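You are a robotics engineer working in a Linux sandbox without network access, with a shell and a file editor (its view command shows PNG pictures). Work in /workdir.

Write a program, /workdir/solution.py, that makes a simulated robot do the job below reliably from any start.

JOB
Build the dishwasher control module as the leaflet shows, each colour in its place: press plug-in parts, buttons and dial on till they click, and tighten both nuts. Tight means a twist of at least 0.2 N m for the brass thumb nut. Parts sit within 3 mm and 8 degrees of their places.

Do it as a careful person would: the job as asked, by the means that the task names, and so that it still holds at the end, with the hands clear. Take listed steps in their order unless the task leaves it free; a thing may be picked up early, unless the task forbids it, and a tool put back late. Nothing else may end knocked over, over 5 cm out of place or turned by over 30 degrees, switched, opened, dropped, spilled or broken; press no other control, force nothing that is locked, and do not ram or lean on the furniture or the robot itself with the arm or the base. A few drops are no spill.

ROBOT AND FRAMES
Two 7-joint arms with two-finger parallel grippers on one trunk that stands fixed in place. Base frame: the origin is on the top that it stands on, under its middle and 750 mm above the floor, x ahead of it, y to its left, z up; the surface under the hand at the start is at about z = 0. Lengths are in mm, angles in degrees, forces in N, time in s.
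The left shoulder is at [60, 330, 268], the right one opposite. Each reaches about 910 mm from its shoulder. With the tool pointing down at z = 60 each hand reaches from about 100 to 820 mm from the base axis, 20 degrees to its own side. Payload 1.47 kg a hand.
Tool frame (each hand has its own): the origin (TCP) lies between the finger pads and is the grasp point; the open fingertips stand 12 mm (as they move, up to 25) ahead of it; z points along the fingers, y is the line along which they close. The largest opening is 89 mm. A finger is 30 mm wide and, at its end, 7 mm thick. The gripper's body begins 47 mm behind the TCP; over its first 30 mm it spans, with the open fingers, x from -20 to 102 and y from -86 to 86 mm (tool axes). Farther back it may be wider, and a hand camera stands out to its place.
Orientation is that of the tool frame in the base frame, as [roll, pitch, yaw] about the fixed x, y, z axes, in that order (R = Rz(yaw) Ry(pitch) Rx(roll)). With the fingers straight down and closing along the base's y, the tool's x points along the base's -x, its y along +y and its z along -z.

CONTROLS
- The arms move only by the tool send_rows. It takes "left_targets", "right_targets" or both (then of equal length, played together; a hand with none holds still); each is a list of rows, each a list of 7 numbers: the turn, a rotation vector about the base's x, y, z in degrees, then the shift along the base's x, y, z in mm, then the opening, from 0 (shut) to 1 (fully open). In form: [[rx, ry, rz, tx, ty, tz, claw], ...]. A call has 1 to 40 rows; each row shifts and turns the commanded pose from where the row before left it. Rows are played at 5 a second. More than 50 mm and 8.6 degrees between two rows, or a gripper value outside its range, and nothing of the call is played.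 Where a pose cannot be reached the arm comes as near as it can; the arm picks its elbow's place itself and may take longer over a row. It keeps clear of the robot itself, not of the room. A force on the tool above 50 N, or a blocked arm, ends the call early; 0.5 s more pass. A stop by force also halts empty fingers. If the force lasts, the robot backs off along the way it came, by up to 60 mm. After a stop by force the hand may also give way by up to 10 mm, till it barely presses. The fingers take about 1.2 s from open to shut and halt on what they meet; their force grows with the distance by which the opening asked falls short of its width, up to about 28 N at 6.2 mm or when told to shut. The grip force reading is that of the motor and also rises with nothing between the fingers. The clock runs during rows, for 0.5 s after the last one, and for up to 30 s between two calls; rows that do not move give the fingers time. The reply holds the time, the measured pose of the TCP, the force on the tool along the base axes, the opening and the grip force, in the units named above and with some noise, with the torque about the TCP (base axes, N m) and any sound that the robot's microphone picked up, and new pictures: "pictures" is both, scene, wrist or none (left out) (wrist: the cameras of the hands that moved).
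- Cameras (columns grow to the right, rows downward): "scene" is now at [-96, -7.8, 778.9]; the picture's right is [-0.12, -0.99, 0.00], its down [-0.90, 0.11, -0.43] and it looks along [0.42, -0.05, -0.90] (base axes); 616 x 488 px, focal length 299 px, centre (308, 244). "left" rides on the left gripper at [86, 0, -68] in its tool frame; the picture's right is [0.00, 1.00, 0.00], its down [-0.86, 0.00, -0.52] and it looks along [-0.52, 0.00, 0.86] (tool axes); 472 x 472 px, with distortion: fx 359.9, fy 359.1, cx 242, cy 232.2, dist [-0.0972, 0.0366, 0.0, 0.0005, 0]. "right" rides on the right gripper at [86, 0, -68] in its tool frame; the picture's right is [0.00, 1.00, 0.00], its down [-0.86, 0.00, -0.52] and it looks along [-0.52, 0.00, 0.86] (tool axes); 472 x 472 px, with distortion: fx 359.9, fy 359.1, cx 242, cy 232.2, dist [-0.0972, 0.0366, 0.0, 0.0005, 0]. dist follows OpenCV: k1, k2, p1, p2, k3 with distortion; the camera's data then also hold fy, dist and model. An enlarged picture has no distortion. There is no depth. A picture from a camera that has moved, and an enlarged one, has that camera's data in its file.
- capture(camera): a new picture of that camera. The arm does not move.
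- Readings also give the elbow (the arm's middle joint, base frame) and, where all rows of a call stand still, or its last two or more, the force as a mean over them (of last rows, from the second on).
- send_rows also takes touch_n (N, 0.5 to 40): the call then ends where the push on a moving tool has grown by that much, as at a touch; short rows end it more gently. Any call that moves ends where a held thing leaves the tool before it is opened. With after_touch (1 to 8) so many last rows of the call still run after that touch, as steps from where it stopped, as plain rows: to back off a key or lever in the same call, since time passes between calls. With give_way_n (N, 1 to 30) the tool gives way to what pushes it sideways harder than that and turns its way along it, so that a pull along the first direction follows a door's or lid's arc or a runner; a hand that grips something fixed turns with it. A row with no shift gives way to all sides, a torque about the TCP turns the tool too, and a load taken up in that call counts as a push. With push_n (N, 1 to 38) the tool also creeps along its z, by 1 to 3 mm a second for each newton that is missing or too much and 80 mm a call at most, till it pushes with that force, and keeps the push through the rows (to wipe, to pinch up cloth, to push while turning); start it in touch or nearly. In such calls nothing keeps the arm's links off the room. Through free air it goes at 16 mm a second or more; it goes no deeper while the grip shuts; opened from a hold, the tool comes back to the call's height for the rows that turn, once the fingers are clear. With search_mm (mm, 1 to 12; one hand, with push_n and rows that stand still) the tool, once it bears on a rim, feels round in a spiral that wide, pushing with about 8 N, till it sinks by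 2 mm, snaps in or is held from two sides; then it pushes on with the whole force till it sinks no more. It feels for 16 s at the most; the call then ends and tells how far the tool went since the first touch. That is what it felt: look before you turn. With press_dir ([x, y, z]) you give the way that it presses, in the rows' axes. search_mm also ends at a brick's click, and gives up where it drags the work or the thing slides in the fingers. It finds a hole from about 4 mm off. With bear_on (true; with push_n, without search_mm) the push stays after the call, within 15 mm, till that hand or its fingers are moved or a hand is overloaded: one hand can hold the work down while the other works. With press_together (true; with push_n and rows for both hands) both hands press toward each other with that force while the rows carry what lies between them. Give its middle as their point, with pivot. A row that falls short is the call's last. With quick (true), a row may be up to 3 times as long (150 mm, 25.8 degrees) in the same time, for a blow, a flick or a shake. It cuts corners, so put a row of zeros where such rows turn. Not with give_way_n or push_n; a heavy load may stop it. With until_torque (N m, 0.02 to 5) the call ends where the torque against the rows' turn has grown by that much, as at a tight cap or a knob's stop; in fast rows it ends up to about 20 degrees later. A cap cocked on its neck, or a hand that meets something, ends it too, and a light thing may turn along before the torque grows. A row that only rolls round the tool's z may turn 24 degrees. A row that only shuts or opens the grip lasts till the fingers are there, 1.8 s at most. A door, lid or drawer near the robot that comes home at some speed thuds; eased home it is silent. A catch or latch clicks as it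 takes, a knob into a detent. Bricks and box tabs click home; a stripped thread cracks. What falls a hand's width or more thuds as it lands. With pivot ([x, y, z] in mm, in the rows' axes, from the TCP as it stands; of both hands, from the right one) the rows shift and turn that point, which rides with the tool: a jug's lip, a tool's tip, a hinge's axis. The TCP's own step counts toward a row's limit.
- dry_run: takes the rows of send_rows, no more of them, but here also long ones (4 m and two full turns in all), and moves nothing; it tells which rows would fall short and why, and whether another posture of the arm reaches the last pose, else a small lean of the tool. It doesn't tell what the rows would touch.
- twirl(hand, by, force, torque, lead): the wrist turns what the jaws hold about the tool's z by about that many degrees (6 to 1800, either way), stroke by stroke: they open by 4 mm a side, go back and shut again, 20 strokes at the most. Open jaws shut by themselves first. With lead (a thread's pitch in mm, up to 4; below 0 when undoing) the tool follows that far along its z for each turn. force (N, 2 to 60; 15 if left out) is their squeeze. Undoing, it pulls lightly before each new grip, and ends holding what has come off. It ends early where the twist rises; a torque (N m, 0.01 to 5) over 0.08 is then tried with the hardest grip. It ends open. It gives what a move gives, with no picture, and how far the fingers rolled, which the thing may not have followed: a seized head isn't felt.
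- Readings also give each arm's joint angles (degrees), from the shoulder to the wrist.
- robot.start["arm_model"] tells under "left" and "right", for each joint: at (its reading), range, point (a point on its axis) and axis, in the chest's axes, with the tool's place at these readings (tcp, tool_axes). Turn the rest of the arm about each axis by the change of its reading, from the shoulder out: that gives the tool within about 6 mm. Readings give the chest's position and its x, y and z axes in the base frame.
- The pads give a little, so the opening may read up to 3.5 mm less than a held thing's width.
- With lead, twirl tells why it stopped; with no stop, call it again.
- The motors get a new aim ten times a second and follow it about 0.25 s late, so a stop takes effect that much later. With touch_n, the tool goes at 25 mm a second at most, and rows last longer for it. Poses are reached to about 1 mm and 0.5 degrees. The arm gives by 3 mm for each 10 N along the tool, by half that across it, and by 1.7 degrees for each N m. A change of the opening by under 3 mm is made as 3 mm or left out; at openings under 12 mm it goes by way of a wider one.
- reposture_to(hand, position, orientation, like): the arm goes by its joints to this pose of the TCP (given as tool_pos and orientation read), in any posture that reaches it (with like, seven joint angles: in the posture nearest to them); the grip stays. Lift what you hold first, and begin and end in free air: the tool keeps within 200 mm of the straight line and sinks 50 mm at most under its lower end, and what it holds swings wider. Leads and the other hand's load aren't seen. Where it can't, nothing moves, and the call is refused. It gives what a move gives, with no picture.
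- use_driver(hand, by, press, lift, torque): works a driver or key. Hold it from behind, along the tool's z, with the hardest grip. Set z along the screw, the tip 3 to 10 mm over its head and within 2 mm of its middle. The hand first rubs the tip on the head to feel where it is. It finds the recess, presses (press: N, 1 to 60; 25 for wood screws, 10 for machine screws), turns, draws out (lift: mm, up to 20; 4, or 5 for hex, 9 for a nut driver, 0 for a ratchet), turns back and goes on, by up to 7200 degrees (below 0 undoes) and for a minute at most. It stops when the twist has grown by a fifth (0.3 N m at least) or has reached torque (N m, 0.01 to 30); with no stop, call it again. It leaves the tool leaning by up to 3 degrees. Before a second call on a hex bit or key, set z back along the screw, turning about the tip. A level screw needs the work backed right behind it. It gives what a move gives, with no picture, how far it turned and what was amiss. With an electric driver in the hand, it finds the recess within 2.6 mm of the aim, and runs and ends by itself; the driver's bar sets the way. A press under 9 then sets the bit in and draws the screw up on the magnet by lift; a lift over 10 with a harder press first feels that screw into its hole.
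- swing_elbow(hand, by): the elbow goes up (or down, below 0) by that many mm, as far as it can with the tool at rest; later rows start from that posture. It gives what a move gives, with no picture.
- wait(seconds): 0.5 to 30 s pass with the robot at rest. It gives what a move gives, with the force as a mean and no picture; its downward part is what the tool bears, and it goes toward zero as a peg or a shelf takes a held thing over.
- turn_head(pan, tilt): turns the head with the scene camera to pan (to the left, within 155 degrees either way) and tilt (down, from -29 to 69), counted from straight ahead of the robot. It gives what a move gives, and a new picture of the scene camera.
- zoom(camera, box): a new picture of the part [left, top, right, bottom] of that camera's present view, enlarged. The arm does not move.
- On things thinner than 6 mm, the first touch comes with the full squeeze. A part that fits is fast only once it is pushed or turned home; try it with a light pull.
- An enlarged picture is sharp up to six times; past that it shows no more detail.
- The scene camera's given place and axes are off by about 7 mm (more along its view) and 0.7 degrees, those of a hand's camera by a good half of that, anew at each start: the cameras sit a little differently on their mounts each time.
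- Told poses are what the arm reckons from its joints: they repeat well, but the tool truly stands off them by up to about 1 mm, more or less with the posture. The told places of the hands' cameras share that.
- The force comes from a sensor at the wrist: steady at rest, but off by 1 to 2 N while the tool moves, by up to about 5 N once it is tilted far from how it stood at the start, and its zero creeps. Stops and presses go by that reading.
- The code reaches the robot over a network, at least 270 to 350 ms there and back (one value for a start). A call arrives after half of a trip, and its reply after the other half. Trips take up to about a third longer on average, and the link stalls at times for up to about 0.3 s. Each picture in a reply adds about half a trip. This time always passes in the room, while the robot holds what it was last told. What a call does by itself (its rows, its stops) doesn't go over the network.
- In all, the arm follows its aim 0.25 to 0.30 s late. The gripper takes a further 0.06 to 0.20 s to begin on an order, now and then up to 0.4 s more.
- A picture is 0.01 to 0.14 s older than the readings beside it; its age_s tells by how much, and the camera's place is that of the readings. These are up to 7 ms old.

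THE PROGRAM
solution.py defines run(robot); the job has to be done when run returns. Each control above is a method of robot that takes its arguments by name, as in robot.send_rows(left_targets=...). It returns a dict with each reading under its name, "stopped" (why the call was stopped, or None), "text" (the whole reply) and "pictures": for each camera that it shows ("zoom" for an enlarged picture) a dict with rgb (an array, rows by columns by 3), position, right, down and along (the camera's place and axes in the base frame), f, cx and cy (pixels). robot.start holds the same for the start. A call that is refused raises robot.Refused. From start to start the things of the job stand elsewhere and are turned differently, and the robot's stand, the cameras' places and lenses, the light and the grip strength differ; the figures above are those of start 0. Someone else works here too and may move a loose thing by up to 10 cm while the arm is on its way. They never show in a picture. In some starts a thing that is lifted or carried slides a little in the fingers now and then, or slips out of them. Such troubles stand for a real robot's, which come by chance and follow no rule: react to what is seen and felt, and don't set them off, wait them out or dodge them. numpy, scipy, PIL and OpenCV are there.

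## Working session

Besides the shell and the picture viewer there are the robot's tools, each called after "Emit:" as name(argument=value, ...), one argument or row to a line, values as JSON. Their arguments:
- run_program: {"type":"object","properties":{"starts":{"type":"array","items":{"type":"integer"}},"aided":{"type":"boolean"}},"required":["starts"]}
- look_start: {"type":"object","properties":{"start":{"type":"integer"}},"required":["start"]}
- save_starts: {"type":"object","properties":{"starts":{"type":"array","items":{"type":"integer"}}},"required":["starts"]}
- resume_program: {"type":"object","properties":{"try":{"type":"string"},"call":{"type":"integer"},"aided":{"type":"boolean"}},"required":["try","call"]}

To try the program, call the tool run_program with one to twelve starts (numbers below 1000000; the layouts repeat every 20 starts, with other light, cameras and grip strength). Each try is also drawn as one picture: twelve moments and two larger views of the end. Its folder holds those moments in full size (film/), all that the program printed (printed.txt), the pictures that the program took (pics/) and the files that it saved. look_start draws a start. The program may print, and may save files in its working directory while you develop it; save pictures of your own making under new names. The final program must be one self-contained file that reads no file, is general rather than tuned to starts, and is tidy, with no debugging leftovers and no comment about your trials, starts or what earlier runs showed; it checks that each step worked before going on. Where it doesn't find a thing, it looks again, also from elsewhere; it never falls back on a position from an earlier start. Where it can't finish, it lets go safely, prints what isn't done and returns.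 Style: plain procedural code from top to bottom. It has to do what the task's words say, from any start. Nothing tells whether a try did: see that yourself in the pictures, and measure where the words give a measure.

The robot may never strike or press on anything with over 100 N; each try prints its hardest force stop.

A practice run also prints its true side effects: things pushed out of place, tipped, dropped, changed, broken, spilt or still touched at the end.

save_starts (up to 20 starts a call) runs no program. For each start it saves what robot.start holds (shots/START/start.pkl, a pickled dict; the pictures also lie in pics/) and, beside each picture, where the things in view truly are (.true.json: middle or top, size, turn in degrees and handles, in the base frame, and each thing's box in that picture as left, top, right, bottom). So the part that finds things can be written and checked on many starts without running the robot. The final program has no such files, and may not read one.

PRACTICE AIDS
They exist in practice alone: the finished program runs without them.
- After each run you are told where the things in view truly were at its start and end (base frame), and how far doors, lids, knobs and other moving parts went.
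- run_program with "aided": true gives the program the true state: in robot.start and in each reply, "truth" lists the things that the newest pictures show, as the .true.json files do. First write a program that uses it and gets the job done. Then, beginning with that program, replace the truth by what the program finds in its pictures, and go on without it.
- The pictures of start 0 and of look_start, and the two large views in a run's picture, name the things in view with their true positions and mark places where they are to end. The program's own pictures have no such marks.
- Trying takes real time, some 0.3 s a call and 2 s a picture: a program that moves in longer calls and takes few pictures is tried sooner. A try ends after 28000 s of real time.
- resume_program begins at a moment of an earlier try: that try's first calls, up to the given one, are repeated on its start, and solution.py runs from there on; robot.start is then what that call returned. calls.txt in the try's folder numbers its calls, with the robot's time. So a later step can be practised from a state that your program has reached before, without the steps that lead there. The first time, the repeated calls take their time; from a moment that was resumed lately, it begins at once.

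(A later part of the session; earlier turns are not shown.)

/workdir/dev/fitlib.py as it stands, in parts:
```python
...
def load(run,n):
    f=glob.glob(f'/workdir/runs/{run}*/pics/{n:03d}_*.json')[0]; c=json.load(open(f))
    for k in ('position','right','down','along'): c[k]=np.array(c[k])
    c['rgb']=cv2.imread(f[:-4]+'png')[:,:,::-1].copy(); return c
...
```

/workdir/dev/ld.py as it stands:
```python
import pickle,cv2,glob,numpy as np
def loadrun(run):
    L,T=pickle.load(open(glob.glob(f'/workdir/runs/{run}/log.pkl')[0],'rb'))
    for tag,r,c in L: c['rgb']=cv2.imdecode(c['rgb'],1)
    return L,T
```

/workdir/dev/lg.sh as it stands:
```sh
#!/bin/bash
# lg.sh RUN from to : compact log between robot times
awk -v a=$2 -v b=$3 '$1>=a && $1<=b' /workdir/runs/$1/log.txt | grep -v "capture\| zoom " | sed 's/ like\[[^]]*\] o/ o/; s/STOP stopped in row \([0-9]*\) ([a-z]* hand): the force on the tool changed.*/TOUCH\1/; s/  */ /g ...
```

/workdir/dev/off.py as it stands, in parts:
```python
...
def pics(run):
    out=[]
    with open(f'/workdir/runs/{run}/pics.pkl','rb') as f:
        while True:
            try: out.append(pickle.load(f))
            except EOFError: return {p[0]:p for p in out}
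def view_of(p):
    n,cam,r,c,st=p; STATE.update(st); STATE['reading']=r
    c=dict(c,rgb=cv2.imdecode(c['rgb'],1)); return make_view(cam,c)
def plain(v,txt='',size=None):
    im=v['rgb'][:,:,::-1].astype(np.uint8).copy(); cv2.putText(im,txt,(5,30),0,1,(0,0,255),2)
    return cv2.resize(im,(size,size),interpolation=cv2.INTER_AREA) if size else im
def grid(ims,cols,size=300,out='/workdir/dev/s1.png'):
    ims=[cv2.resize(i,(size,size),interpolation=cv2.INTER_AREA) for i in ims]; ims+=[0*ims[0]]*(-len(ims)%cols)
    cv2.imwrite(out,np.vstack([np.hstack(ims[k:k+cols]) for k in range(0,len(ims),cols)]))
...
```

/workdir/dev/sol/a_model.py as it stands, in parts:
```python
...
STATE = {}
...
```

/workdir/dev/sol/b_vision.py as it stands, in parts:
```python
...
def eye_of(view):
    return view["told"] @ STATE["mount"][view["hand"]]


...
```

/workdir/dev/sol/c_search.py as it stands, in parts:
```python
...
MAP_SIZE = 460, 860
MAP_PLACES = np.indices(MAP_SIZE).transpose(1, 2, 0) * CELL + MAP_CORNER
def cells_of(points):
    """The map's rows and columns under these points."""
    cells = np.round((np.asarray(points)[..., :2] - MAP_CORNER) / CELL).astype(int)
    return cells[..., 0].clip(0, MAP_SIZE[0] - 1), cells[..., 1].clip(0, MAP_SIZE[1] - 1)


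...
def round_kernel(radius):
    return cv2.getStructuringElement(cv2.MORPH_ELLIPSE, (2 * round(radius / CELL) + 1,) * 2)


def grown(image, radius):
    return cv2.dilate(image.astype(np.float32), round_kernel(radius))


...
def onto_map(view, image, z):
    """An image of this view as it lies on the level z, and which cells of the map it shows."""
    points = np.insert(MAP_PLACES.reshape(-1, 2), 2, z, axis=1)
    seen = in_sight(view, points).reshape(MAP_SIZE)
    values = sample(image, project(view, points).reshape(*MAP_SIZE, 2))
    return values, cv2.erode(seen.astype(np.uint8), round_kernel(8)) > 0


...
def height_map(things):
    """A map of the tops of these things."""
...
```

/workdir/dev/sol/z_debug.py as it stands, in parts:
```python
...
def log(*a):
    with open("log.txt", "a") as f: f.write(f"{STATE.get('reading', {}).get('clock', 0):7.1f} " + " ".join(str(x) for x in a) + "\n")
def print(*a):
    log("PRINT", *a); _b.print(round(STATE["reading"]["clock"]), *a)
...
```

View /workdir/dev/s1.png

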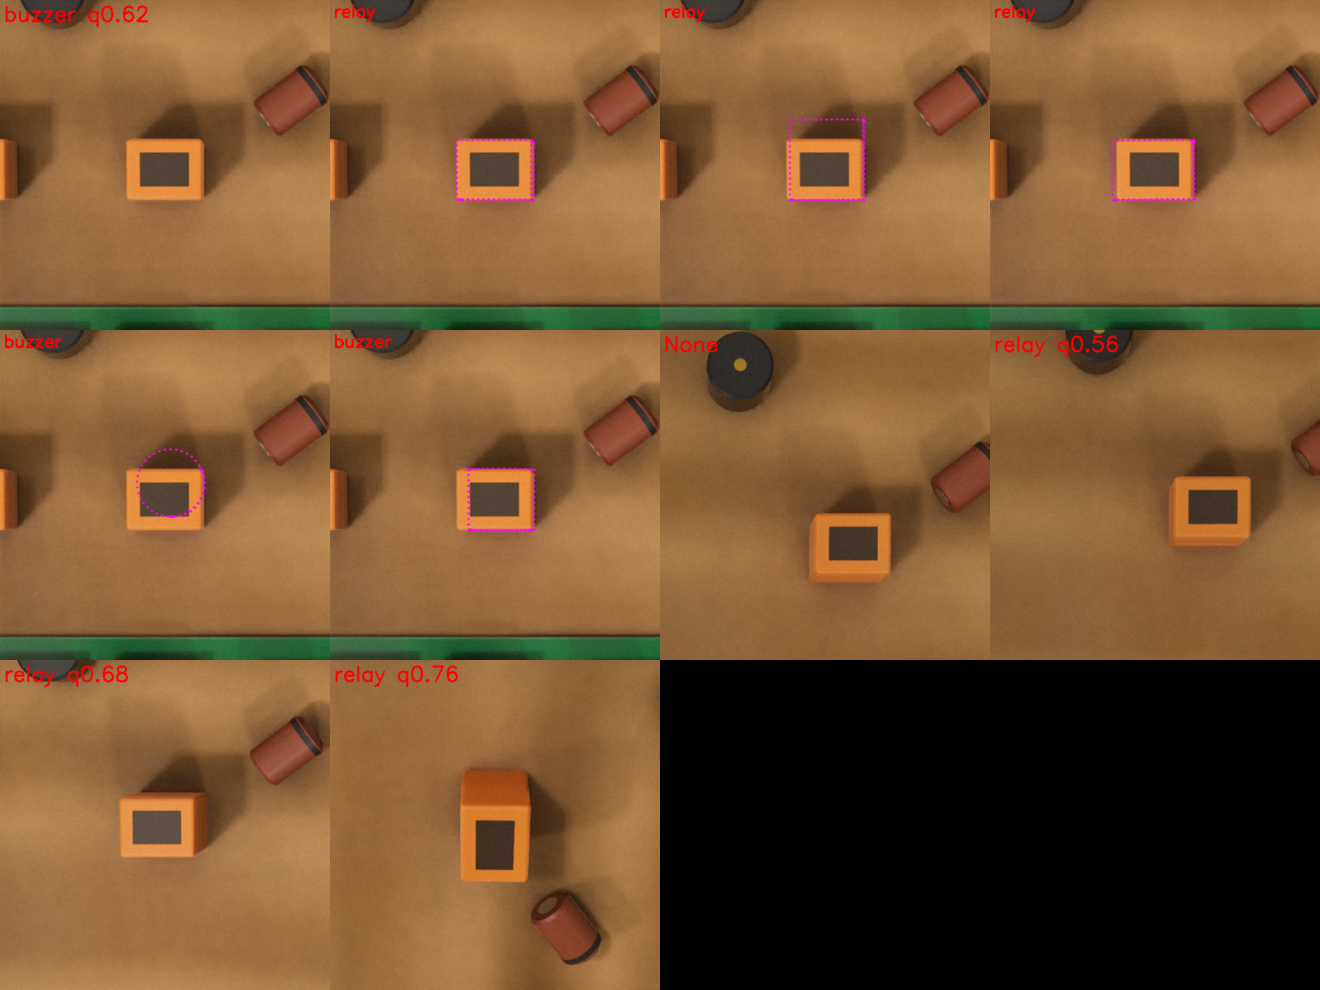

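```bash
cd /workdir && dev/lg.sh 017_start11 630 700 150 | grep -v "surety" | head -34; echo; dev/lg.sh 017_start18 985 1130 150 | grep -v "surety\|dry" | cut -c1-150 | head -70
```

```text
 642.0 #314 l send 2 {push_n: 14, search_mm: 3} [278.8 -70.9 56. ] az175 t-0.6 F[0.6, 0.3, 0.8] Tz0.05 o 12.1 snap STOP stopped in row 2 (left hand): 
 644.0 #315 l send 6 {push_n: 1} [278.8 -70.9 56. ] az175 t-0.6 F[0.4, 0.4, 0.4] Tz0.05 o 12.1 
 645.4 #316 l send 1 [278.7 -70.9 55.9] az175 t-0.6 F[-0.1, 0.6, -0.1] o 18.0 
 645.4 add_to_unit DONE (white plug, 32, 42, 22) clicked True
 647.2 #317 l send 5 [278.4 -70.4 141.5] az175 t-0.6 F[-0.1, 0.7, -0.5] o 18.0 
 647.2 == ROUND (blue plug, 58, 42, 22)
 647.2 plan_grip blue plug cost 73.3 left tip gap5 [494.5 254.8 27. ] az-68 t3.0
 649.3 #318 l repo 0 [386.6 92.5 126.9] az234 t1.2 j[ 41. -5. -6. 141. 1. 43. -91.] o 18.0 
 651.0 #319 l repo 0 [495.4 254.8 112.6] az-68 t3.0 j[ 7. 4. 2. 134. 4. 41. -62.] o 18.0 
 651.0 identify [492. 260.] -> blue plug q0.86 [492.3 260.1 6. ] yaw23.6 lean89.5
 651.0 plan_grip blue plug cost 72.3 left tip gap5 [494.8 254.5 26.9] az-66 t3.0
 653.5 #321 l send 1 [494.9 254.5 112.6] az-68 t2.9 F[0.4, 0.6, 0.0] o 24.0 
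 655.1 #322 l send 4 [494.5 254.9 58. ] az-66 t3.1 F[0.2, 0.6, 0.1] o 24.0 
 656.4 #323 l send 7 {touch_n: 4} [495.2 254.6 56.2] az-66 t3.1 F[0.0, 0.6, 0.0] o 24.0 TOUCH3
 657.4 #324 l send 1 [495.5 254.6 56.4] az-66 t3.1 F[-0.1, 0.6, -0.1] o 24.0 
 659.3 #325 l send 5 [494.3 254.9 140.8] az-66 t3.1 F[0.3, 0.9, 0.5] o 24.0 
 659.3 PRINT Setback: the fingers didnt get hold of the blue plug
 659.3 == ROUND (blue plug, 58, 42, 22)
 662.6 #326 l repo 0 [230.2 659.9 340.2] az60 t0.0 j[-64. -21. 1. 119. 0. 82. -3.] o 24.0 
 666.2 #327 r repo 0 [254.7 -99.7 319.5] az-0 t28.1 j[ 64. -48. 4. 147. -24. 71. 72.] o 46.4 
 667.8 #328 r send 1 [ 254.8 -100.1 320.3] az-0 t28.1 F[-0.8, -0.8, -0.9] Tz0.05 o 88.9 
 670.7 #330 r repo 0 [ 255.5 -320. 319.6] az-0 t27.9 j[ 5. -88. 0. 162. -2. 79. 6.] o 88.9 
 673.8 #332 r repo 0 [ 255. -540.1 320.3] az0 t28.2 j[-64. -52. -2. 149. 25. 73. -71.] o 88.9 
 676.7 #334 r repo 0 [ 229.9 -660.5 340. ] az-60 t-0.1 j[-65. -21. 2. 119. 1. 82. -4.] o 88.9 
 680.7 #335 l repo 0 [321. 164.9 319.6] az0 t0.0 j[ 32. -34. 0. 132. 0. 81. 32.] o 24.0 
 683.8 #336 l repo 0 [255.5 560.5 320. ] az0 t27.9 j[-68. -48. 0. 146. 27. 72. -75.] o 24.0 
 685.8 #337 l send 1 [255.8 560.4 319.9] az0 t27.8 F[0.2, 0.4, 1.0] Tz-0.03 o 88.4 
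 688.9 #339 l repo 0 [255.6 330.4 319.5] az0 t28.0 j[ -0. -89. 0. 162. 0. 79. 0.] o 88.4 
 691.8 #341 l repo 0 [255.5 120. 320. ] az-0 t27.9 j[ 61. -52. 3. 149. -23. 72. 69.] o 88.4 
 691.8 find_large unit [ 244.5 -110.3 0.8] yaw-5.1 lean0.0
 691.8 find_large fascia [ 273.6 -449. 7.8] yaw-90.1 lean0.0

 994.4 #505 l send 2 {push_n: 14, search_mm: 3} [ 326.3 -158.4 56.4] az186 t-0.1 F[1.0, -0.5, 1.0] Tz0.08 o 20.1 snap STOP stopped in row 2 (left hand
 996.4 #506 l send 6 {push_n: 1} [ 326.3 -158.5 56.4] az186 t-0.1 F[-1.0, -0.1, 1.0] Tz0.07 o 20.1 
 997.6 #507 l send 1 [ 326.9 -158.4 56.4] az186 t-0.6 F[0.1, 0.1, 0.3] o 26.1 
 997.6 add_to_unit DONE (display, 42, -42, 22) clicked True
 999.5 #508 l send 5 [ 326.9 -158.2 141.1] az186 t-0.6 F[0.2, 0.0, 0.4] o 26.1 
 999.5 == ROUND (white plug, 32, 42, 22)
 999.5 plan_grip white plug cost 100.0
 999.5 PRINT Setback: the white plug cant be reached
 999.5 == ROUND (white plug, 32, 42, 22)
 999.5 plan_grip white plug cost 6.9 left tip gap5 [370.2 171.4 39.4] az250 t-10.0
 1002.5 #509 l repo 0 [370.4 172.3 124.6] az250 t-10.0 j[ 32. -12. -0. 149. -14. 47. -68.] o 26.1 
 1002.5 identify [374. 183.] -> white plug q0.83 [374.6 182.3 14.4] yaw160.1 lean90.5
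 1002.5 plan_grip white plug cost 5.8 left tip gap5 [370.5 171.2 39.7] az250 t-10.0
 1004.5 #511 l send 1 [370.3 171.3 124.1] az250 t-10.0 F[0.4, 0.0, 0.4] o 22.8 
 1006.2 #512 l send 4 [370.1 171.6 72. ] az250 t-10.0 F[0.4, 0.1, 0.4] o 22.8 
 1008.4 #513 l send 7 {touch_n: 4} [371.1 171. 45.7] az250 t-10.0 F[0.3, 0.0, 0.7] o 22.8 
 1010.1 #514 l send 4 {touch_n: 4} [370.3 171.5 39.4] az250 t-10.0 F[0.3, 0.0, 0.6] o 22.8 
 1011.7 #515 l send 1 [370.3 171.4 39.6] az250 t-10.0 F[0.3, 0.1, 0.9] o 13.9 
 1013.5 #516 l send 5 [370.1 171.4 124.2] az250 t-10.0 F[0.2, 0.2, 0.1] o 13.9 
 1013.5 plan_setting_down cost 3.9 [330.8 58.7 33.7] az240 t66.0
 1016.8 #517 l repo 0 [331. 58.6 118.1] az240 t66.1 j[ 21. 13. -7. 138. 65. 78. -152.] o 13.9 
 1018.5 #518 l send 4 [330.8 58.5 64.2] az240 t66.0 F[-2.4, -0.1, -1.6] Tz0.31 o 13.9 
 1021.1 #519 l send 9 {touch_n: 4} [330.4 58.6 33.7] az240 t66.0 F[-2.3, -0.1, -1.5] Tz0.29 o 13.9 
 1023.8 #520 l send 14 {touch_n: 2} [330.7 58.4 27.7] az240 t65.9 F[-2.4, -0.1, -0.5] Tz0.3 o 13.9 TOUCH9
 1025.2 #521 l send 1 [330.7 58.5 27.7] az240 t65.8 F[-2.5, 0.1, -1.1] Tz0.33 o 24.1 
 1027.0 #522 l send 5 [330.5 58.9 112.1] az240 t65.8 F[-2.4, -0.1, -1.7] Tz0.29 o 24.1 
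 1027.0 == ROUND (white plug, 32, 42, 22)
 1027.0 plan_grip white plug cost 2.2 left fit gap5 [319.9 39.7 33.3] az-30 t0.0
 1031.7 #523 l repo 0 [320.2 39.7 118. ] az-30 t-0.0 j[ 40. -5. 8. 143. 1. 42. 17.] o 24.1 
 1031.7 identify [320. 40.] -> white plug q0.72 [321.8 42.9 8.9] yaw148.4 lean0.1
 1031.7 plan_grip white plug cost 0.1 left fit gap5 [321.8 42.9 33.2] az-32 t0.0
 1034.2 #525 l send 1 [320.1 39.6 118. ] az-30 t0.0 F[-0.2, 0.2, 0.3] o 20.8 
 1036.0 #526 l send 4 [321.2 43. 65.4] az-32 t-0.1 F[0.0, 0.1, 0.4] o 20.8 
 1038.2 #527 l send 7 {touch_n: 4} [322.5 43. 38.8] az-32 t-0.1 F[0.0, 0.2, 0.5] o 20.8 
 1039.6 #528 l send 3 {touch_n: 4} [322. 42.9 33.3] az-31 t0.1 F[0.2, 0.1, 0.3] o 20.8 
 1041.3 #529 l send 1 [322. 42.9 33.4] az-31 t0.1 F[0.0, 0.0, 0.3] o 11.9 
 1043.1 #530 l send 5 [321.5 43.3 118.1] az-31 t0.1 F[0.0, 0.1, 0.2] o 11.9 
 1045.2 #531 l repo 0 [309.9 -75.2 140.3] az5 t0.2 j[ 57. 7. 2. 124. -0. 49. 64.] o 11.9 
 1045.2 seated_tool [310.3 -75. 55.5] az5 t0.1
 1046.8 #532 l send 4 [310.4 -74.3 88. ] az5 t0.1 F[0.2, 0.1, 0.5] o 11.9 
 1046.8 check_hold white plug q0.68 [ 0. 0.1 -0. -0. 0. 0. ] slid q0.72 [ 1.2 0.3 -1.3 0. 0.8 0. ]
 1046.8 check_seat white plug q0.58 [ 0.2 -0.8 -0.2]
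 1046.8 seated_tool [310.5 -75.7 55.5] az5 t0.1
 1049.2 #534 l send 3 [310.6 -75.7 68.9] az5 t0.0 F[0.1, 0.1, 0.5] o 11.9 
 1050.6 #535 l send 3 {touch_n: 3} [310.7 -75.9 64.8] az4 t0.0 F[0.2, 0.1, 0.4] o 11.9 
 1053.5 #536 l send 16 {touch_n: 3} [310.8 -76.3 56.6] az5 t0.1 F[-0.1, 0.1, 0.8] o 11.9 TOUCH10
 1055.9 #537 l send 8 {push_n: 22} [311. -76.9 55.3] az5 t0.2 F[-1.2, 2.2, 23.3] Tz0.04 o 11.9 snap 
 1058.0 #538 l send 6 {push_n: 1} [309.8 -75.4 55.3] az5 t0.0 F[1.5, -2.0, 1.9] o 11.9 
 1059.2 #539 l send 1 [309. -74.6 54.2] az5 t0.0 F[0.0, 0.1, 0.2] o 18.2 
 1059.2 add_to_unit DONE (white plug, 32, 42, 22) clicked True
 1061.0 #540 l send 5 [309.4 -74.8 138.9] az5 t0.1 F[0.0, -0.1, 0.0] o 18.2 
 1061.0 == ROUND (blue plug, 58, 42, 22)
 1061.0 plan_grip blue plug cost 40.3 left move gap5 [508.7 282.6 30. ] az-26 t45.0
 1064.6 #541 l send 9 [309.6 -74.2 320.1] az5 t0.1 F[-0.1, 0.1, 0.1] o 18.2 
 1068.6 #542 l repo 0 [508.9 282.5 319.7] az-25 t45.1 j[ 151. 34. -153. 145. 61. 38. -67.] o 18.2 
 1070.8 #543 l send 7 [508.3 281.9 115. ] az-26 t45.0 F[-0.5, -1.8, 0.0] Tz0.22 o 18.2 
 1070.8 identify [521. 277.] -> blue plug q0.74 [520.2 278.1 6.1] yaw154.1 lean90.0
 1070.8 plan_grip blue plug cost 36.7 left move gap2.5 [508.2 283.9 30.1] az-26 t45.0
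 1073.3 #545 l send 1 [508.3 282.1 115.3] az-26 t45.0 F[-0.6, -1.8, -0.1] Tz0.23 o 22.8 
 1075.0 #546 l send 4 [508.8 284.1 62.3] az-26 t45.0 F[-0.4, -1.7, -0.2] Tz0.21 o 22.8 
 1077.2 #547 l send 7 {touch_n: 4} [507.9 284.4 35.5] az-26 t45.0 F[-0.4, -1.8, -0.3] Tz0.21 o 22.8 
 1078.7 #548 l send 3 {touch_n: 4} [508.4 283.6 30.4] az-26 t45.0 F[-0.4, -1.8, 0.0] Tz0.22 o 22.8 
 1080.1 #549 l send 1 [508.4 283.6 30.4] az-26 t45.0 F[-0.4, -1.9, 0.1] Tz0.24 o 18.2 
 1082.0 #550 l send 5 [508.4 284.1 115.3] az-25 t45.0 F[-0.4, -1.7, -0.2] Tz0.21 o 18.2 
 1082.0 plan_setting_down cost 3.7 [320. 53. 36.3] az270 t45.0
 1085.4 #551 l send 10 [508. 284.8 319.1] az-26 t45.0 F[-0.4, -1.9, -0.5] Tz0.23 o 18.2 
 1085.4 #551 reposture_to EXC Refused it found no way there; nothing moved {position: array([320., 53., 320.]), like: array([ 28., -38., 0., 148., 48.
 1085.4 #551 reposture_to EXC Refused it found no way there; nothing moved {position: array([414., 169., 320.]), like: array([ 11., -38., -2., 149., 4
 1085.4 #551 reposture_to EXC Refused it found no way there; nothing moved {position: array([320., 165., 320.]), like: array([ 32., -34., 0., 132., -0
 1085.4 PRINT Setback: the left hand found no way
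```

```bash
cd /workdir && dev/lg.sh 017_start18 1085 1200 170 | grep -v "surety\|dry" | head -32; echo; dev/lg.sh 017_start11 700 790 150 | grep  "plan_\|identify.*q0\|PRINT" | head; dev/lg.sh 017_start0 755 775 150 | cut -c1-170 | head -14;  dev/lg.sh 017_start4 1195 1215 150 | cut -c1-170 | head -14; cat > dev/t31.py <<'E'
exec(open('/workdir/dev/off.py').read())
ims=[]
for run,t in (('017_start11',651),('017_start18',1070.8)):
    P=pics(run)
    ns=[n for n in P if 'dist' in P[n][3]][:6]
    for n in ns[3:5]: ims.append(plain(view_of(P[n]),f'{run[9:]} {n}'))
grid(ims,2,472)
E
OMP_NUM_THREADS=1 python3 dev/t31.py
```

```text
 1085.4 #551 l send 10 [508. 284.8 319.1] az-26 t45.0 F[-0.4, -1.9, -0.5] Tz0.23 o 18.2 
 1085.4 #551 reposture_to EXC Refused it found no way there; nothing moved {position: array([320., 53., 320.]), like: array([ 28., -38., 0., 148., 48., 57., -85.])}
 1085.4 #551 reposture_to EXC Refused it found no way there; nothing moved {position: array([414., 169., 320.]), like: array([ 11., -38., -2., 149., 48., 51., -72.])}
 1085.4 #551 reposture_to EXC Refused it found no way there; nothing moved {position: array([320., 165., 320.]), like: array([ 32., -34., 0., 132., -0., 81., 32.])}
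 1085.4 PRINT Setback: the left hand found no way
 1085.4 == ROUND (blue plug, 58, 42, 22)
 1085.4 plan_setting_down cost 3.6 [368.7 76.5 36.3] az-30 t45.0
 1085.4 #551 reposture_to EXC Refused it found no way there; nothing moved {position: array([369., 77., 320.]), like: array([ 48., -23., 4., 129., 154., -34., -141.])}
 1089.5 #552 l repo 0 [438.2 181.1 320. ] az-17 t20.1 j[ 169. 35. -148. 135. 8. 55. -3.] o 18.2 
 1089.5 #552 reposture_to EXC Refused it found no way there; nothing moved {position: array([369., 77., 320.]), like: array([ 48., -23., 4., 129., 154., -34., -141.])}
 1089.5 #552 reposture_to EXC Refused it found no way there; nothing moved {position: array([320., 165., 320.]), like: array([ 32., -34., 0., 132., -0., 81., 32.])}
 1089.5 PRINT Setback: the left hand found no way
 1089.5 == ROUND (blue plug, 58, 42, 22)
 1089.5 plan_setting_down cost 4.3 [367. 70. 36.3] az-0 t45.0
 1089.5 #552 reposture_to EXC Refused it found no way there; nothing moved {position: array([367., 70., 320.]), like: array([ 57., -35., -1., 146., -49., 52., 82.])}
 1093.2 #553 l repo 0 [402.7 125.5 320.2] az-0 t16.7 j[ 167. 16. -123. 116. -24. 84. 42.] o 18.2 
 1093.2 #553 reposture_to EXC Refused it found no way there; nothing moved {position: array([367., 70., 320.]), like: array([ 57., -35., -1., 146., -49., 52., 82.])}
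 1093.2 #553 reposture_to EXC Refused it found no way there; nothing moved {position: array([320., 165., 320.]), like: array([ 32., -34., 0., 132., -0., 81., 32.])}
 1093.2 PRINT Setback: the left hand found no way
 1093.2 == ROUND (blue plug, 58, 42, 22)
 1093.2 plan_setting_down cost 4.7 [337. 70. 36.3] az-0 t45.0
 1096.3 #554 l send 5 [402.2 125.5 400. ] az-0 t16.7 F[0.8, -0.3, -0.4] Tz0.1 o 18.2 
 1096.3 #554 reposture_to EXC Refused it found no way there; nothing moved {position: array([370., 98., 400.]), like: array([ 63., -15., 0., 113., -43., 96., 63.])}
 1096.3 #554 reposture_to EXC Refused it found no way there; nothing moved {position: array([337., 70., 320.]), like: array([ 62., -38., -0., 148., -48., 57., 85.])}
 1100.3 #555 l repo 0 [369.9 97.5 320.3] az9 t35.3 j[ 60. -14. 1. 125. -43. 86. 70.] o 18.2 
 1102.0 #556 l repo 0 [336.8 69.7 320.1] az-0 t44.9 j[ 60. -38. 1. 148. -47. 56. 84.] o 18.2 
 1104.0 #557 l send 6 [336.4 70. 120.8] az-0 t44.9 F[0.2, -1.7, -0.1] Tz0.21 o 18.2 
 1105.6 #558 l send 4 [337.2 70.8 66.2] az0 t45.4 F[0.2, -1.7, 0.0] Tz0.21 o 18.2 
 1108.3 #559 l send 9 {touch_n: 4} [337.9 69.8 36.6] az0 t44.9 F[0.2, -1.6, 0.0] Tz0.2 o 18.2 
 1110.2 #560 l send 14 {touch_n: 2} [337.3 69.5 34.2] az0 t44.9 F[0.2, -1.7, 0.4] Tz0.19 o 18.2 TOUCH6
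 1111.7 #561 l send 1 [337.5 69.6 34.1] az0 t44.9 F[0.2, -1.7, 0.0] Tz0.2 o 28.1 
 1113.5 #562 l send 5 [336.6 69.3 119.1] az0 t44.9 F[0.2, -1.8, -0.3] Tz0.22 o 28.1 

 705.9 identify [490 258] -> blue plug q0.82 [492.5 260.2 6. ] yaw22.5 lean89.4
 705.9 plan_grip blue plug cost 84.1 left move gap5 [490.1 259.2 29.7] az202 t-15.0
 710.6 identify [493. 260.] -> blue plug q0.90 [492. 259.9 5.9] yaw23.0 lean89.9
 710.6 plan_grip blue plug cost 59.7 left tip gap5 [487.3 270.9 28.4] az113 t-10.0
 718.4 identify [492. 260.] -> blue plug q0.93 [491.7 260.7 5.9] yaw22.9 lean89.4
 718.4 plan_grip blue plug cost 57.5 left tip gap5 [487.1 271.7 28.4] az113 t-10.0
 730.4 plan_setting_down cost 4.1 [333.5 60.5 32.8] az30 t66.0
 743.1 plan_grip blue plug cost 2.2 left fit gap5 [349.5 69.9 33.3] az-60 t0.0
 747.9 identify [349. 70.] -> blue plug q0.91 [346.6 68.1 9. ] yaw119.4 lean179.4
 747.9 plan_grip blue plug cost 0.7 left tip gap5 [353.4 56.1 28.5] az-61 t-10.0
 755.3 #357 r send 5 [ 320.2 -164.4 400.1] az-0 t0.1 F[-0.8, -1.4, -0.3] o 46.4 
 755.3 #357 reposture_to EXC Refused it found no way there; nothing moved {position: array([155., 265., 396.]), like: array([ 82., 45., -29., 26., 37.
 758.3 #358 r repo 0 [239.8 52.1 399.8] az2 t-8.0 j[68. -9. -7. 98. 8. 92. 58.] o 46.4 
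 758.3 #358 reposture_to EXC Refused it found no way there; nothing moved {position: array([155., 265., 396.]), like: array([ 82., 45., -29., 26., 37.
 761.2 #359 r repo 0 [ 319.9 -163.7 400. ] az0 t0.0 j[ 32. -30. 1. 117. 0. 94. 32.] o 46.4 
 761.2 #359 reposture_to EXC Refused it found no way there; nothing moved {position: array([155., 265., 396.]), like: array([ 82., 45., -29., 26., 37.
 761.2 PRINT Setback: the right hand found no way
 761.2 == ROUND (blue plug, 58, 42, 22)
 761.2 dry ok
 761.2 dry NO
 761.2 dry ok
 761.2 dry NO
 761.2 dry NO
 761.2 dry ok
 1197.0 #554 r repo 0 [ 319.6 -165.2 319.9] az-0 t0.2 j[ 33. -34. -0. 132. -0. 81. 33.] o 24.8 
 1197.0 #554 reposture_to EXC Refused it found no way there; nothing moved {position: array([184., 168., 320.]), like: array([ 76., 6., -0., 95., 1., 
 1199.3 #555 r send 5 [ 319.6 -165.5 399.9] az-0 t0.1 F[0.4, 0.1, -0.1] o 24.8 
 1199.3 #555 reposture_to EXC Refused it found no way there; nothing moved {position: array([184., 168., 400.]), like: array([ 76., 9., -0., 78., 1., 
 1201.9 #556 r repo 0 [251.5 1.7 400.2] az76 t0.5 j[ 58. -17. 2. 106. 1. 91. -17.] o 24.8 
 1201.9 #556 reposture_to EXC Refused it found no way there; nothing moved {position: array([184., 168., 400.]), like: array([ 76., 9., -0., 78., 1., 
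 1204.5 #557 r repo 0 [ 320. -165.3 399.8] az0 t-0.3 j[ 33. -30. -1. 117. -0. 94. 33.] o 24.8 
 1204.5 #557 reposture_to EXC Refused it found no way there; nothing moved {position: array([184., 168., 400.]), like: array([ 76., 9., -0., 78., 1., 
 1204.5 PRINT Setback: the right hand found no way
 1204.5 == ROUND (nut, 108, 10, 50)
 1204.5 plan_setting_down cost 2.3 [320.1 10.2 34.4] az60 t-0.0
 1207.4 #558 r repo 0 [319.7 10.2 259.2] az60 t-0.1 j[ 47. -9. 5. 121. 1. 68. -8.] o 24.8 
 1209.3 #559 r send 5 [320.7 9.8 119.4] az60 t-0.1 F[0.1, 0.2, 0.1] o 24.8 
 1211.0 #560 r send 4 [320.3 10.8 65. ] az60 t0.0 F[0.2, 0.2, 0.1] o 24.8 
```

View /workdir/dev/s1.png

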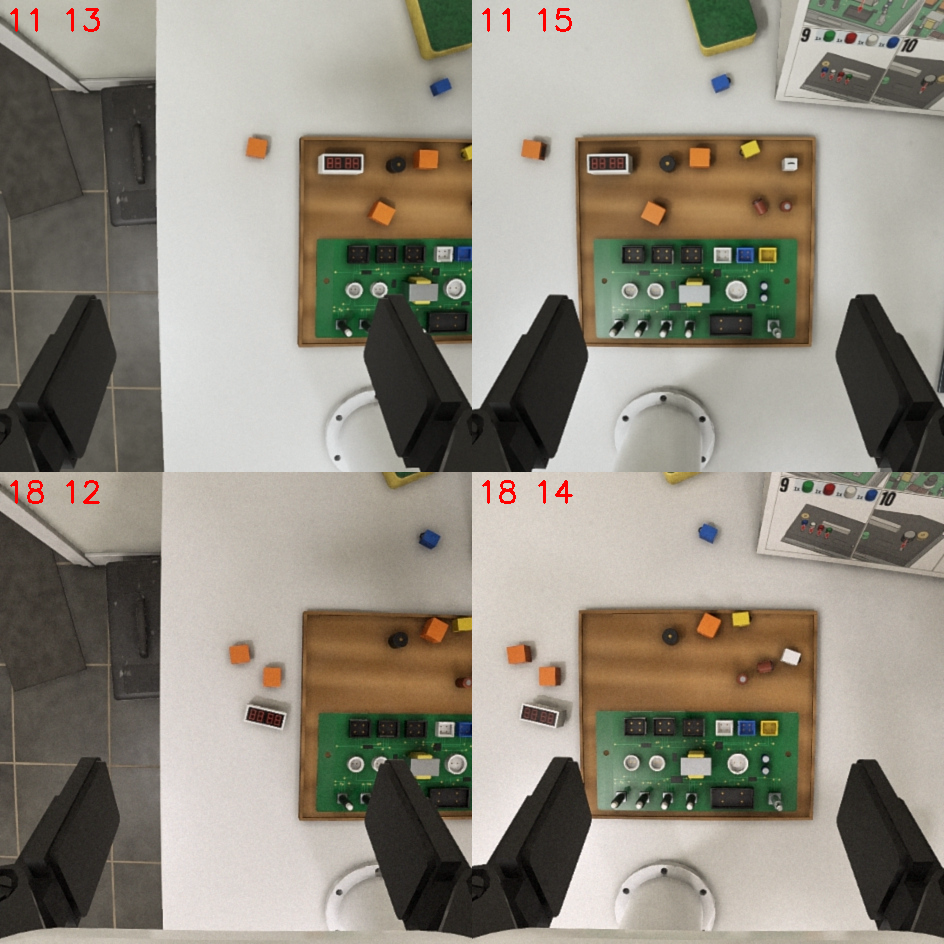

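```bash
cd /workdir && ls shots | tr '\n' ' '; python3 - <<'E'
import json,glob,collections
job=('relay','fuse','buzzer','display','plug','nut','cap','dial','board','fascia','housing','tray','button','stud')
for s in sorted(int(p.split('/')[1]) for p in glob.glob('shots/*')):
    seen={}
    for f in glob.glob(f'shots/{s}/pics/*.true.json'):
        d=json.load(open(f)); d=d if isinstance(d,list) else d.get('things',d)
        for t in d:
            n=t['name']
            if not any(j in n for j in job): seen[n]=t
    if s==0: print(list(seen.values())[0])
    print(s,'; '.join(f"{n[:14]} {[round(x) for x in (t.get('middle') or t.get('top'))[:2]]} {[round(x) for x in t['size']]}".replace(', ',',') for n,t in seen.items()))
E
```

```text
0 1 10 11 12 13 14 15 16 17 18 19 2 3 4 5 6 7 8 9 Traceback (most recent call last):
  File "<stdin>", line 10, in <module>
IndexError: list index out of range
```

View /workdir/runs/017_start18/film.png

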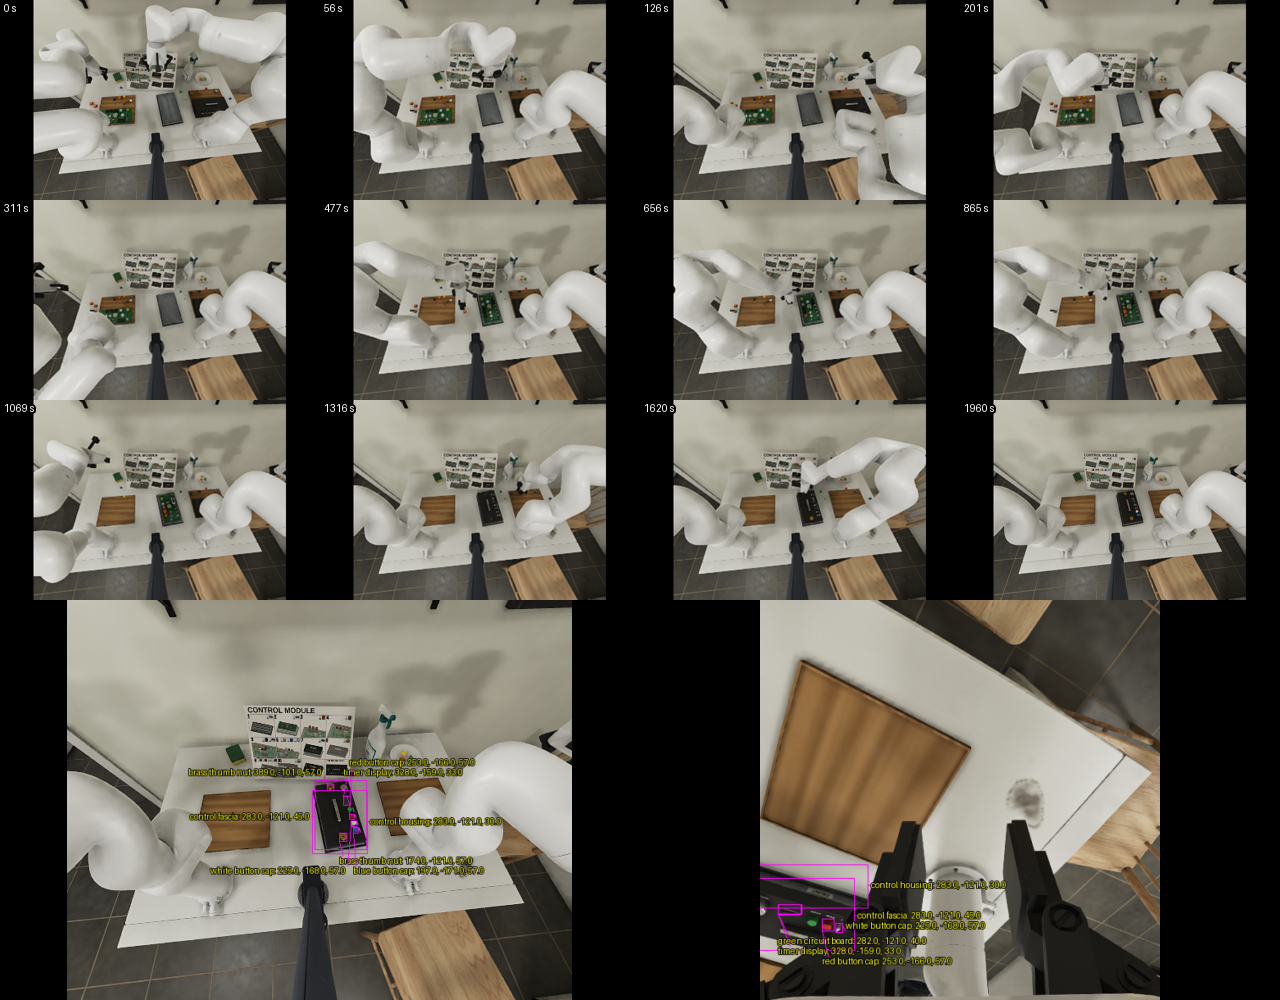

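```bash
cd /workdir && cat > dev/t32.py <<'E'
exec(open('/workdir/dev/off.py').read())
LV=(0,45,90)
def carve(views, known):
    bare, shown = np.zeros((len(LV), *MAP_SIZE), bool), np.zeros(MAP_SIZE,bool)
    for view in views:
        slope = np.sqrt((view["slope_u"] ** 2 + view["slope_v"] ** 2).sum(2))
        values, seen = onto_map(view, slope / (1.5 + view["faint"]), 0)
        edges = cv2.dilate((values > 1).astype(np.uint8), round_kernel(5)) > 0
        _, patches = cv2.connectedComponents((seen & (known | ~edges)).astype(np.uint8), connectivity=4)
        ground = np.isin(patches, patches[known & seen]) & (patches > 0)
        eye=eye_of(view)[:3,3]
        for layer,z in zip(bare,LV): layer |= ground[cells_of(eye[:2] + (MAP_PLACES - eye[:2]) * eye[2] / (eye[2] - z))]
        shown|=seen
    return np.logical_or.accumulate(bare), shown
out=[]
for s in (11,18,17,13):
    P=pics(f'017_start{s}'); ns=[n for n in P if 'dist' in P[n][3]][:6]
    vs=[view_of(P[n]) for n in ns]
    n=[n for n in P if P[n][4]['things']][3]; view_of(P[n])
    known=grown(height_map(STATE['things']+STATE['trays']+[dict(name='unit',pose=STATE['unit'])]),16)>0
    bare,shown=carve(vs,known)
    im=np.zeros((*MAP_SIZE,3),np.float32); c=np.zeros(MAP_SIZE)
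    for v in vs:
        val,seen=onto_map(v,v['rgb'],0); im+=val*seen[...,None]; c+=seen
    im=(im/np.maximum(c,1)[...,None])[...,::-1]
    lv=(~bare).sum(0); col=np.array([(0,0,0),(0,255,0),(0,255,255),(0,0,255)])[lv]
    im=np.where(lv[...,None]>0,.65*im+.35*col,im).astype(np.uint8)
    out.append(im[220:400][::-1,::-1][:,60:-60])
cv2.imwrite('dev/s1.png',cv2.resize(np.vstack(out),None,fx=1.4,fy=1.4))
E
OMP_NUM_THREADS=1 python3 dev/t32.py
```

```text
(no output)
```

View /workdir/dev/s1.png

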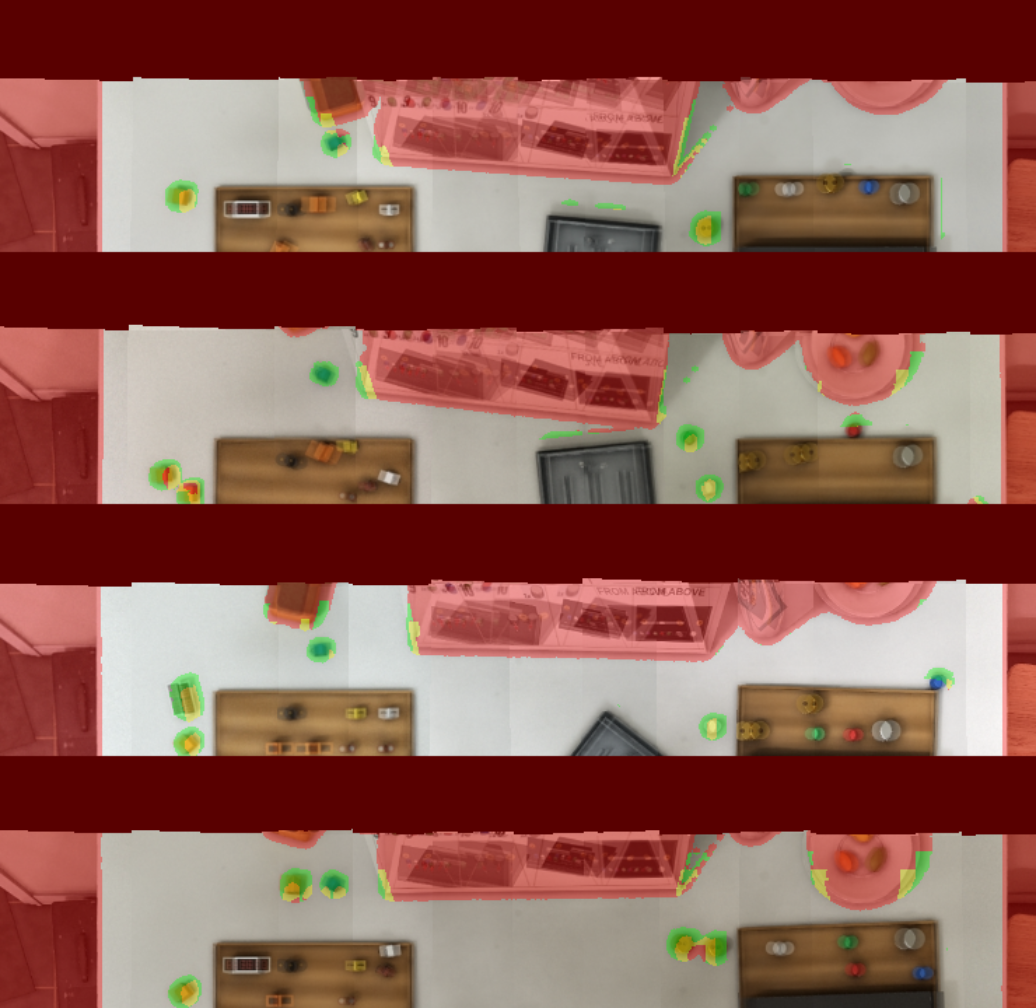

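```bash
cd /workdir && dev/lg.sh 017_start4 1140 1262 170 | grep -v "surety\|touch_n: 4\|send" | cut -c1-160 | uniq -c -f1 | head -48; dev/lg.sh 017_start0 761 800 170 | grep -v "dry\|send" | head; python3 - <<'E'
import pickle
s=pickle.load(open('/workdir/shots/0/start.pkl','rb'))
print(s['arm_model']['left']['range'] if isinstance(s['arm_model']['left'],dict) else s['arm_model']['left'])
E
```

```text
      1  1147.8 plan_setting_down cost 1.1 [320. -28. 35.6] az270 t-15.0
      1  1151.3 #534 r repo 0 [ 320.1 -165. 110. ] az0 t-0.2 j[ 33. -20. -0. 159. -0. 42. 32.] o 25.7 
      1  1154.2 #535 r repo 0 [319.8 -27.4 120.5] az-90 t-15.2 j[ 43. -10. 4. 150. 22. 30. 118.] o 25.7 
      1  1164.8 == ROUND (nut, 108, 10, 50)
      1  1164.8 dry ok
      1  1164.8 dry NO
      2  1164.8 dry ok
      1  1164.8 plan_grip nut cost 0.5 right fit gap5 [320.4 -19.4 28.3] az-60 t0.0
      1  1168.6 #541 r repo 0 [320.5 -19.9 113.2] az-60 t0.2 j[ 42. -2. 8. 140. 0. 42. 110.] o 35.6 
      1  1168.6 identify [320. -19.] -> nut q0.74 [320.7 -19.1 8.6] yaw-0.0 lean1.5
      1  1168.6 plan_grip nut cost 0.1 right fit gap5 [320.7 -19.1 29. ] az-60 t0.0
      2  1180.4 dry ok
      1  1183.9 #549 reposture_to EXC Refused it found no way there; nothing moved {position: array([184., 168., 260.]), like: array([ 76., 7., -0., 104., 1., 69., -77.
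      1  1187.3 #550 r repo 0 [252.5 73.9 260.1] az46 t0.0 j[ 58. -6. 6. 118. 2. 67. 17.] o 24.8 
      1  1187.3 #550 reposture_to EXC Refused it found no way there; nothing moved {position: array([184., 168., 260.]), like: array([ 76., 7., -0., 104., 1., 69., -77.
      1  1189.6 #551 r repo 0 [ 320. -165.5 260.2] az-0 t0.0 j[ 32. -34. 0. 142. 0. 72. 32.] o 24.8 
      1  1189.6 #551 reposture_to EXC Refused it found no way there; nothing moved {position: array([184., 168., 260.]), like: array([ 76., 7., -0., 104., 1., 69., -77.
      1  1191.8 #552 reposture_to EXC Refused it found no way there; nothing moved {position: array([184., 168., 320.]), like: array([ 76., 6., -0., 95., 1., 78., -77.]
      1  1194.4 #553 r repo 0 [251.9 1.5 319.9] az77 t0.5 j[ 56. -19. 2. 121. 2. 78. -18.] o 24.8 
      1  1194.4 #553 reposture_to EXC Refused it found no way there; nothing moved {position: array([184., 168., 320.]), like: array([ 76., 6., -0., 95., 1., 78., -77.]
      1  1197.0 #554 r repo 0 [ 319.6 -165.2 319.9] az-0 t0.2 j[ 33. -34. -0. 132. -0. 81. 33.] o 24.8 
      1  1197.0 #554 reposture_to EXC Refused it found no way there; nothing moved {position: array([184., 168., 320.]), like: array([ 76., 6., -0., 95., 1., 78., -77.]
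      1  1199.3 #555 reposture_to EXC Refused it found no way there; nothing moved {position: array([184., 168., 400.]), like: array([ 76., 9., -0., 78., 1., 92., -77.]
      1  1201.9 #556 r repo 0 [251.5 1.7 400.2] az76 t0.5 j[ 58. -17. 2. 106. 1. 91. -17.] o 24.8 
      1  1201.9 #556 reposture_to EXC Refused it found no way there; nothing moved {position: array([184., 168., 400.]), like: array([ 76., 9., -0., 78., 1., 92., -77.]
      1  1204.5 #557 r repo 0 [ 320. -165.3 399.8] az0 t-0.3 j[ 33. -30. -1. 117. -0. 94. 33.] o 24.8 
      1  1204.5 #557 reposture_to EXC Refused it found no way there; nothing moved {position: array([184., 168., 400.]), like: array([ 76., 9., -0., 78., 1., 92., -77.]
      1  1204.5 PRINT Setback: the right hand found no way
      1  1204.5 == ROUND (nut, 108, 10, 50)
      1  1204.5 plan_setting_down cost 2.3 [320.1 10.2 34.4] az60 t-0.0
      1  1207.4 #558 r repo 0 [319.7 10.2 259.2] az60 t-0.1 j[ 47. -9. 5. 121. 1. 68. -8.] o 24.8 
      2  1219.8 dry ok
      1  1219.8 plan_grip nut cost 0.0 right fit gap5 [320.2 10.6 28.3] az60 t0.0
      1  1219.8 identify [320. 11.] -> nut q0.68 [320.5 10.9 8.2] yaw-0.0 lean0.9
      1  1219.8 plan_grip nut cost 0.0 right fit gap5 [320.5 10.9 28.8] az60 t0.0
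      2  1232.9 dry ok
      1  1237.1 #572 r repo 0 [183.8 167.9 164.3] az182 t-0.7 j[ 73. 12. 4. 114. -2. 54. -105.] o 24.8 
      1  1237.1 seated_tool [183.7 167.9 79.3] az182 t-0.7
      1  1238.8 check_hold nut q0.68 [-0.7 0.2 -0.1 -0. -0. -0. ] slid q0.82 [-0.7 0.2 -0.4 0. -3.5 -0. ]
      1  1238.8 check_seat nut q0.69 [-0.6 -0.2 -0.3]
      1  1238.8 seated_tool [183. 167. 79.2] az182 t-0.7
      1  1246.6 add_to_unit DONE (nut, 108, 10, 50) clicked False
 761.2 #359 r repo 0 [ 319.9 -163.7 400. ] az0 t0.0 j[ 32. -30. 1. 117. 0. 94. 32.] o 46.4 
 761.2 #359 reposture_to EXC Refused it found no way there; nothing moved {position: array([155., 265., 396.]), like: array([ 82., 45., -29., 26., 37., 115., 74.])}
 761.2 PRINT Setback: the right hand found no way
 761.2 == ROUND (blue plug, 58, 42, 22)
 761.2 plan_grip blue plug cost 35.4 left move gap5 [155.9 262.2 29.9] az90 t45.0
 772.0 #360 r repo 0 [ 229.7 -659.2 340.2] az-60 t0.0 j[-64. -21. 1. 119. 0. 82. -3.] o 46.4 
 774.4 #361 l repo 0 [192.8 460.3 299.4] az73 t4.4 j[-29. -52. 4. 146. -13. 97. 45.] o 18.0 
 777.3 #362 l repo 0 [155.8 262.2 260.2] az90 t45.1 j[ 34. -46. 29. 150. -8. 108. 139.] o 18.0 
 779.1 identify [156. 270.] -> blue plug q0.67 [156.3 269.6 6.2] yaw91.2 lean90.0
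 779.1 plan_grip blue plug cost 33.8 left move gap2.5 [156.4 262.3 30.2] az91 t45.0
[[-175.0, 175.0], [-116.0, 118.0], [-175.0, 175.0], [-3.0, 181.0], [-175.0, 175.0], [-95.0, 178.0], [-175.0, 175.0]]
```

```bash
cd /workdir && python3 - <<'E'
import re,glob,numpy as np
# all poses reached near the columns, and refusals
rows=[]
for f in sorted(glob.glob('runs/01[3-7]_start*/log.txt')):
    for l in open(f):
        m=re.search(r'#\d+ ([lr]) (send|repo) .*?\[ *(-?[\d.]+) +(-?[\d.]+) +(-?[\d.]+) *\] az(-?\d+) t(-?[\d.]+)',l)
        if m:
            h=m[1]; p=np.array(m.groups()[2:5],float); az=float(m[6]); t=float(m[7])
            own=np.array([60,330 if h=='l' else -330]); oth=own*(1,-1)
            for nm,c in (('own',own),('oth',oth)):
                d=c-p[:2]; r=np.hypot(*d); rel=abs((np.degrees(np.arctan2(d[1],d[0]))-az+180)%360-180)
                if r<235 and p[2]<100: rows.append((nm,round(r/10)*10,round(rel/30)*30,round(t/15)*15,f[5:16]))
import collections
c=collections.defaultdict(set)
for r in rows: c[r[:4]].add(r[4].split('/')[0])
for k in sorted(c): print(k,sorted(c[k]))
E
```

```text
('oth', 180, 0, 0) ['017_start13']
('oth', 180, 30, 0) ['017_start13']
('oth', 180, 60, 0) ['017_start13']
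('oth', 180, 90, 0) ['017_start13']
('oth', 190, 150, 0) ['017_start13']
('oth', 190, 180, 0) ['015_start10', '017_start11', '017_start13', '017_start17', '017_start18', '017_start7']
('oth', 200, 30, 0) ['017_start4']
('oth', 200, 60, 0) ['017_start4']
('oth', 200, 90, 0) ['017_start7']
('oth', 200, 120, 0) ['017_start4']
('oth', 200, 150, 0) ['017_start13']
('oth', 200, 180, 0) ['015_start10', '015_start13', '017_start0', '017_start11', '017_start13', '017_start17', '017_start18', '017_start19']
('oth', 210, 0, 0) ['017_start14']
('oth', 210, 30, 0) ['017_start14']
('oth', 210, 60, 0) ['017_start4']
('oth', 210, 120, 0) ['017_start4', '017_start7']
('oth', 210, 150, 0) ['017_start14']
('oth', 210, 180, 0) ['017_start14']
('oth', 220, 120, 0) ['017_start7']
('oth', 230, 120, 0) ['017_start7']
('own', 120, 60, 45) ['017_start0']
('own', 170, 90, 15) ['017_start4']
('own', 180, 30, 15) ['017_start14']
('own', 180, 90, 15) ['017_start14']
('own', 180, 150, -15) ['015_start4', '017_start4']
('own', 190, 0, 0) ['017_start0', '017_start13', '017_start16', '017_start7']
('own', 190, 180, 0) ['017_start0', '017_start7']
('own', 200, 0, 0) ['017_start16']
('own', 200, 150, 0) ['017_start4']
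('own', 200, 180, 0) ['017_start7']
('own', 210, 30, 0) ['017_start17']
('own', 210, 60, 0) ['017_start11']
('own', 210, 120, 0) ['017_start18']
('own', 210, 150, 0) ['017_start13']
('own', 220, 60, 0) ['017_start11']
('own', 220, 150, 0) ['017_start13', '017_start4']
('own', 220, 180, 0) ['017_start14']
('own', 230, 30, 0) ['017_start7']
('own', 230, 60, 0) ['017_start11', '017_start18', '017_start7']
('own', 230, 150, 0) ['017_start13', '017_start7']
```

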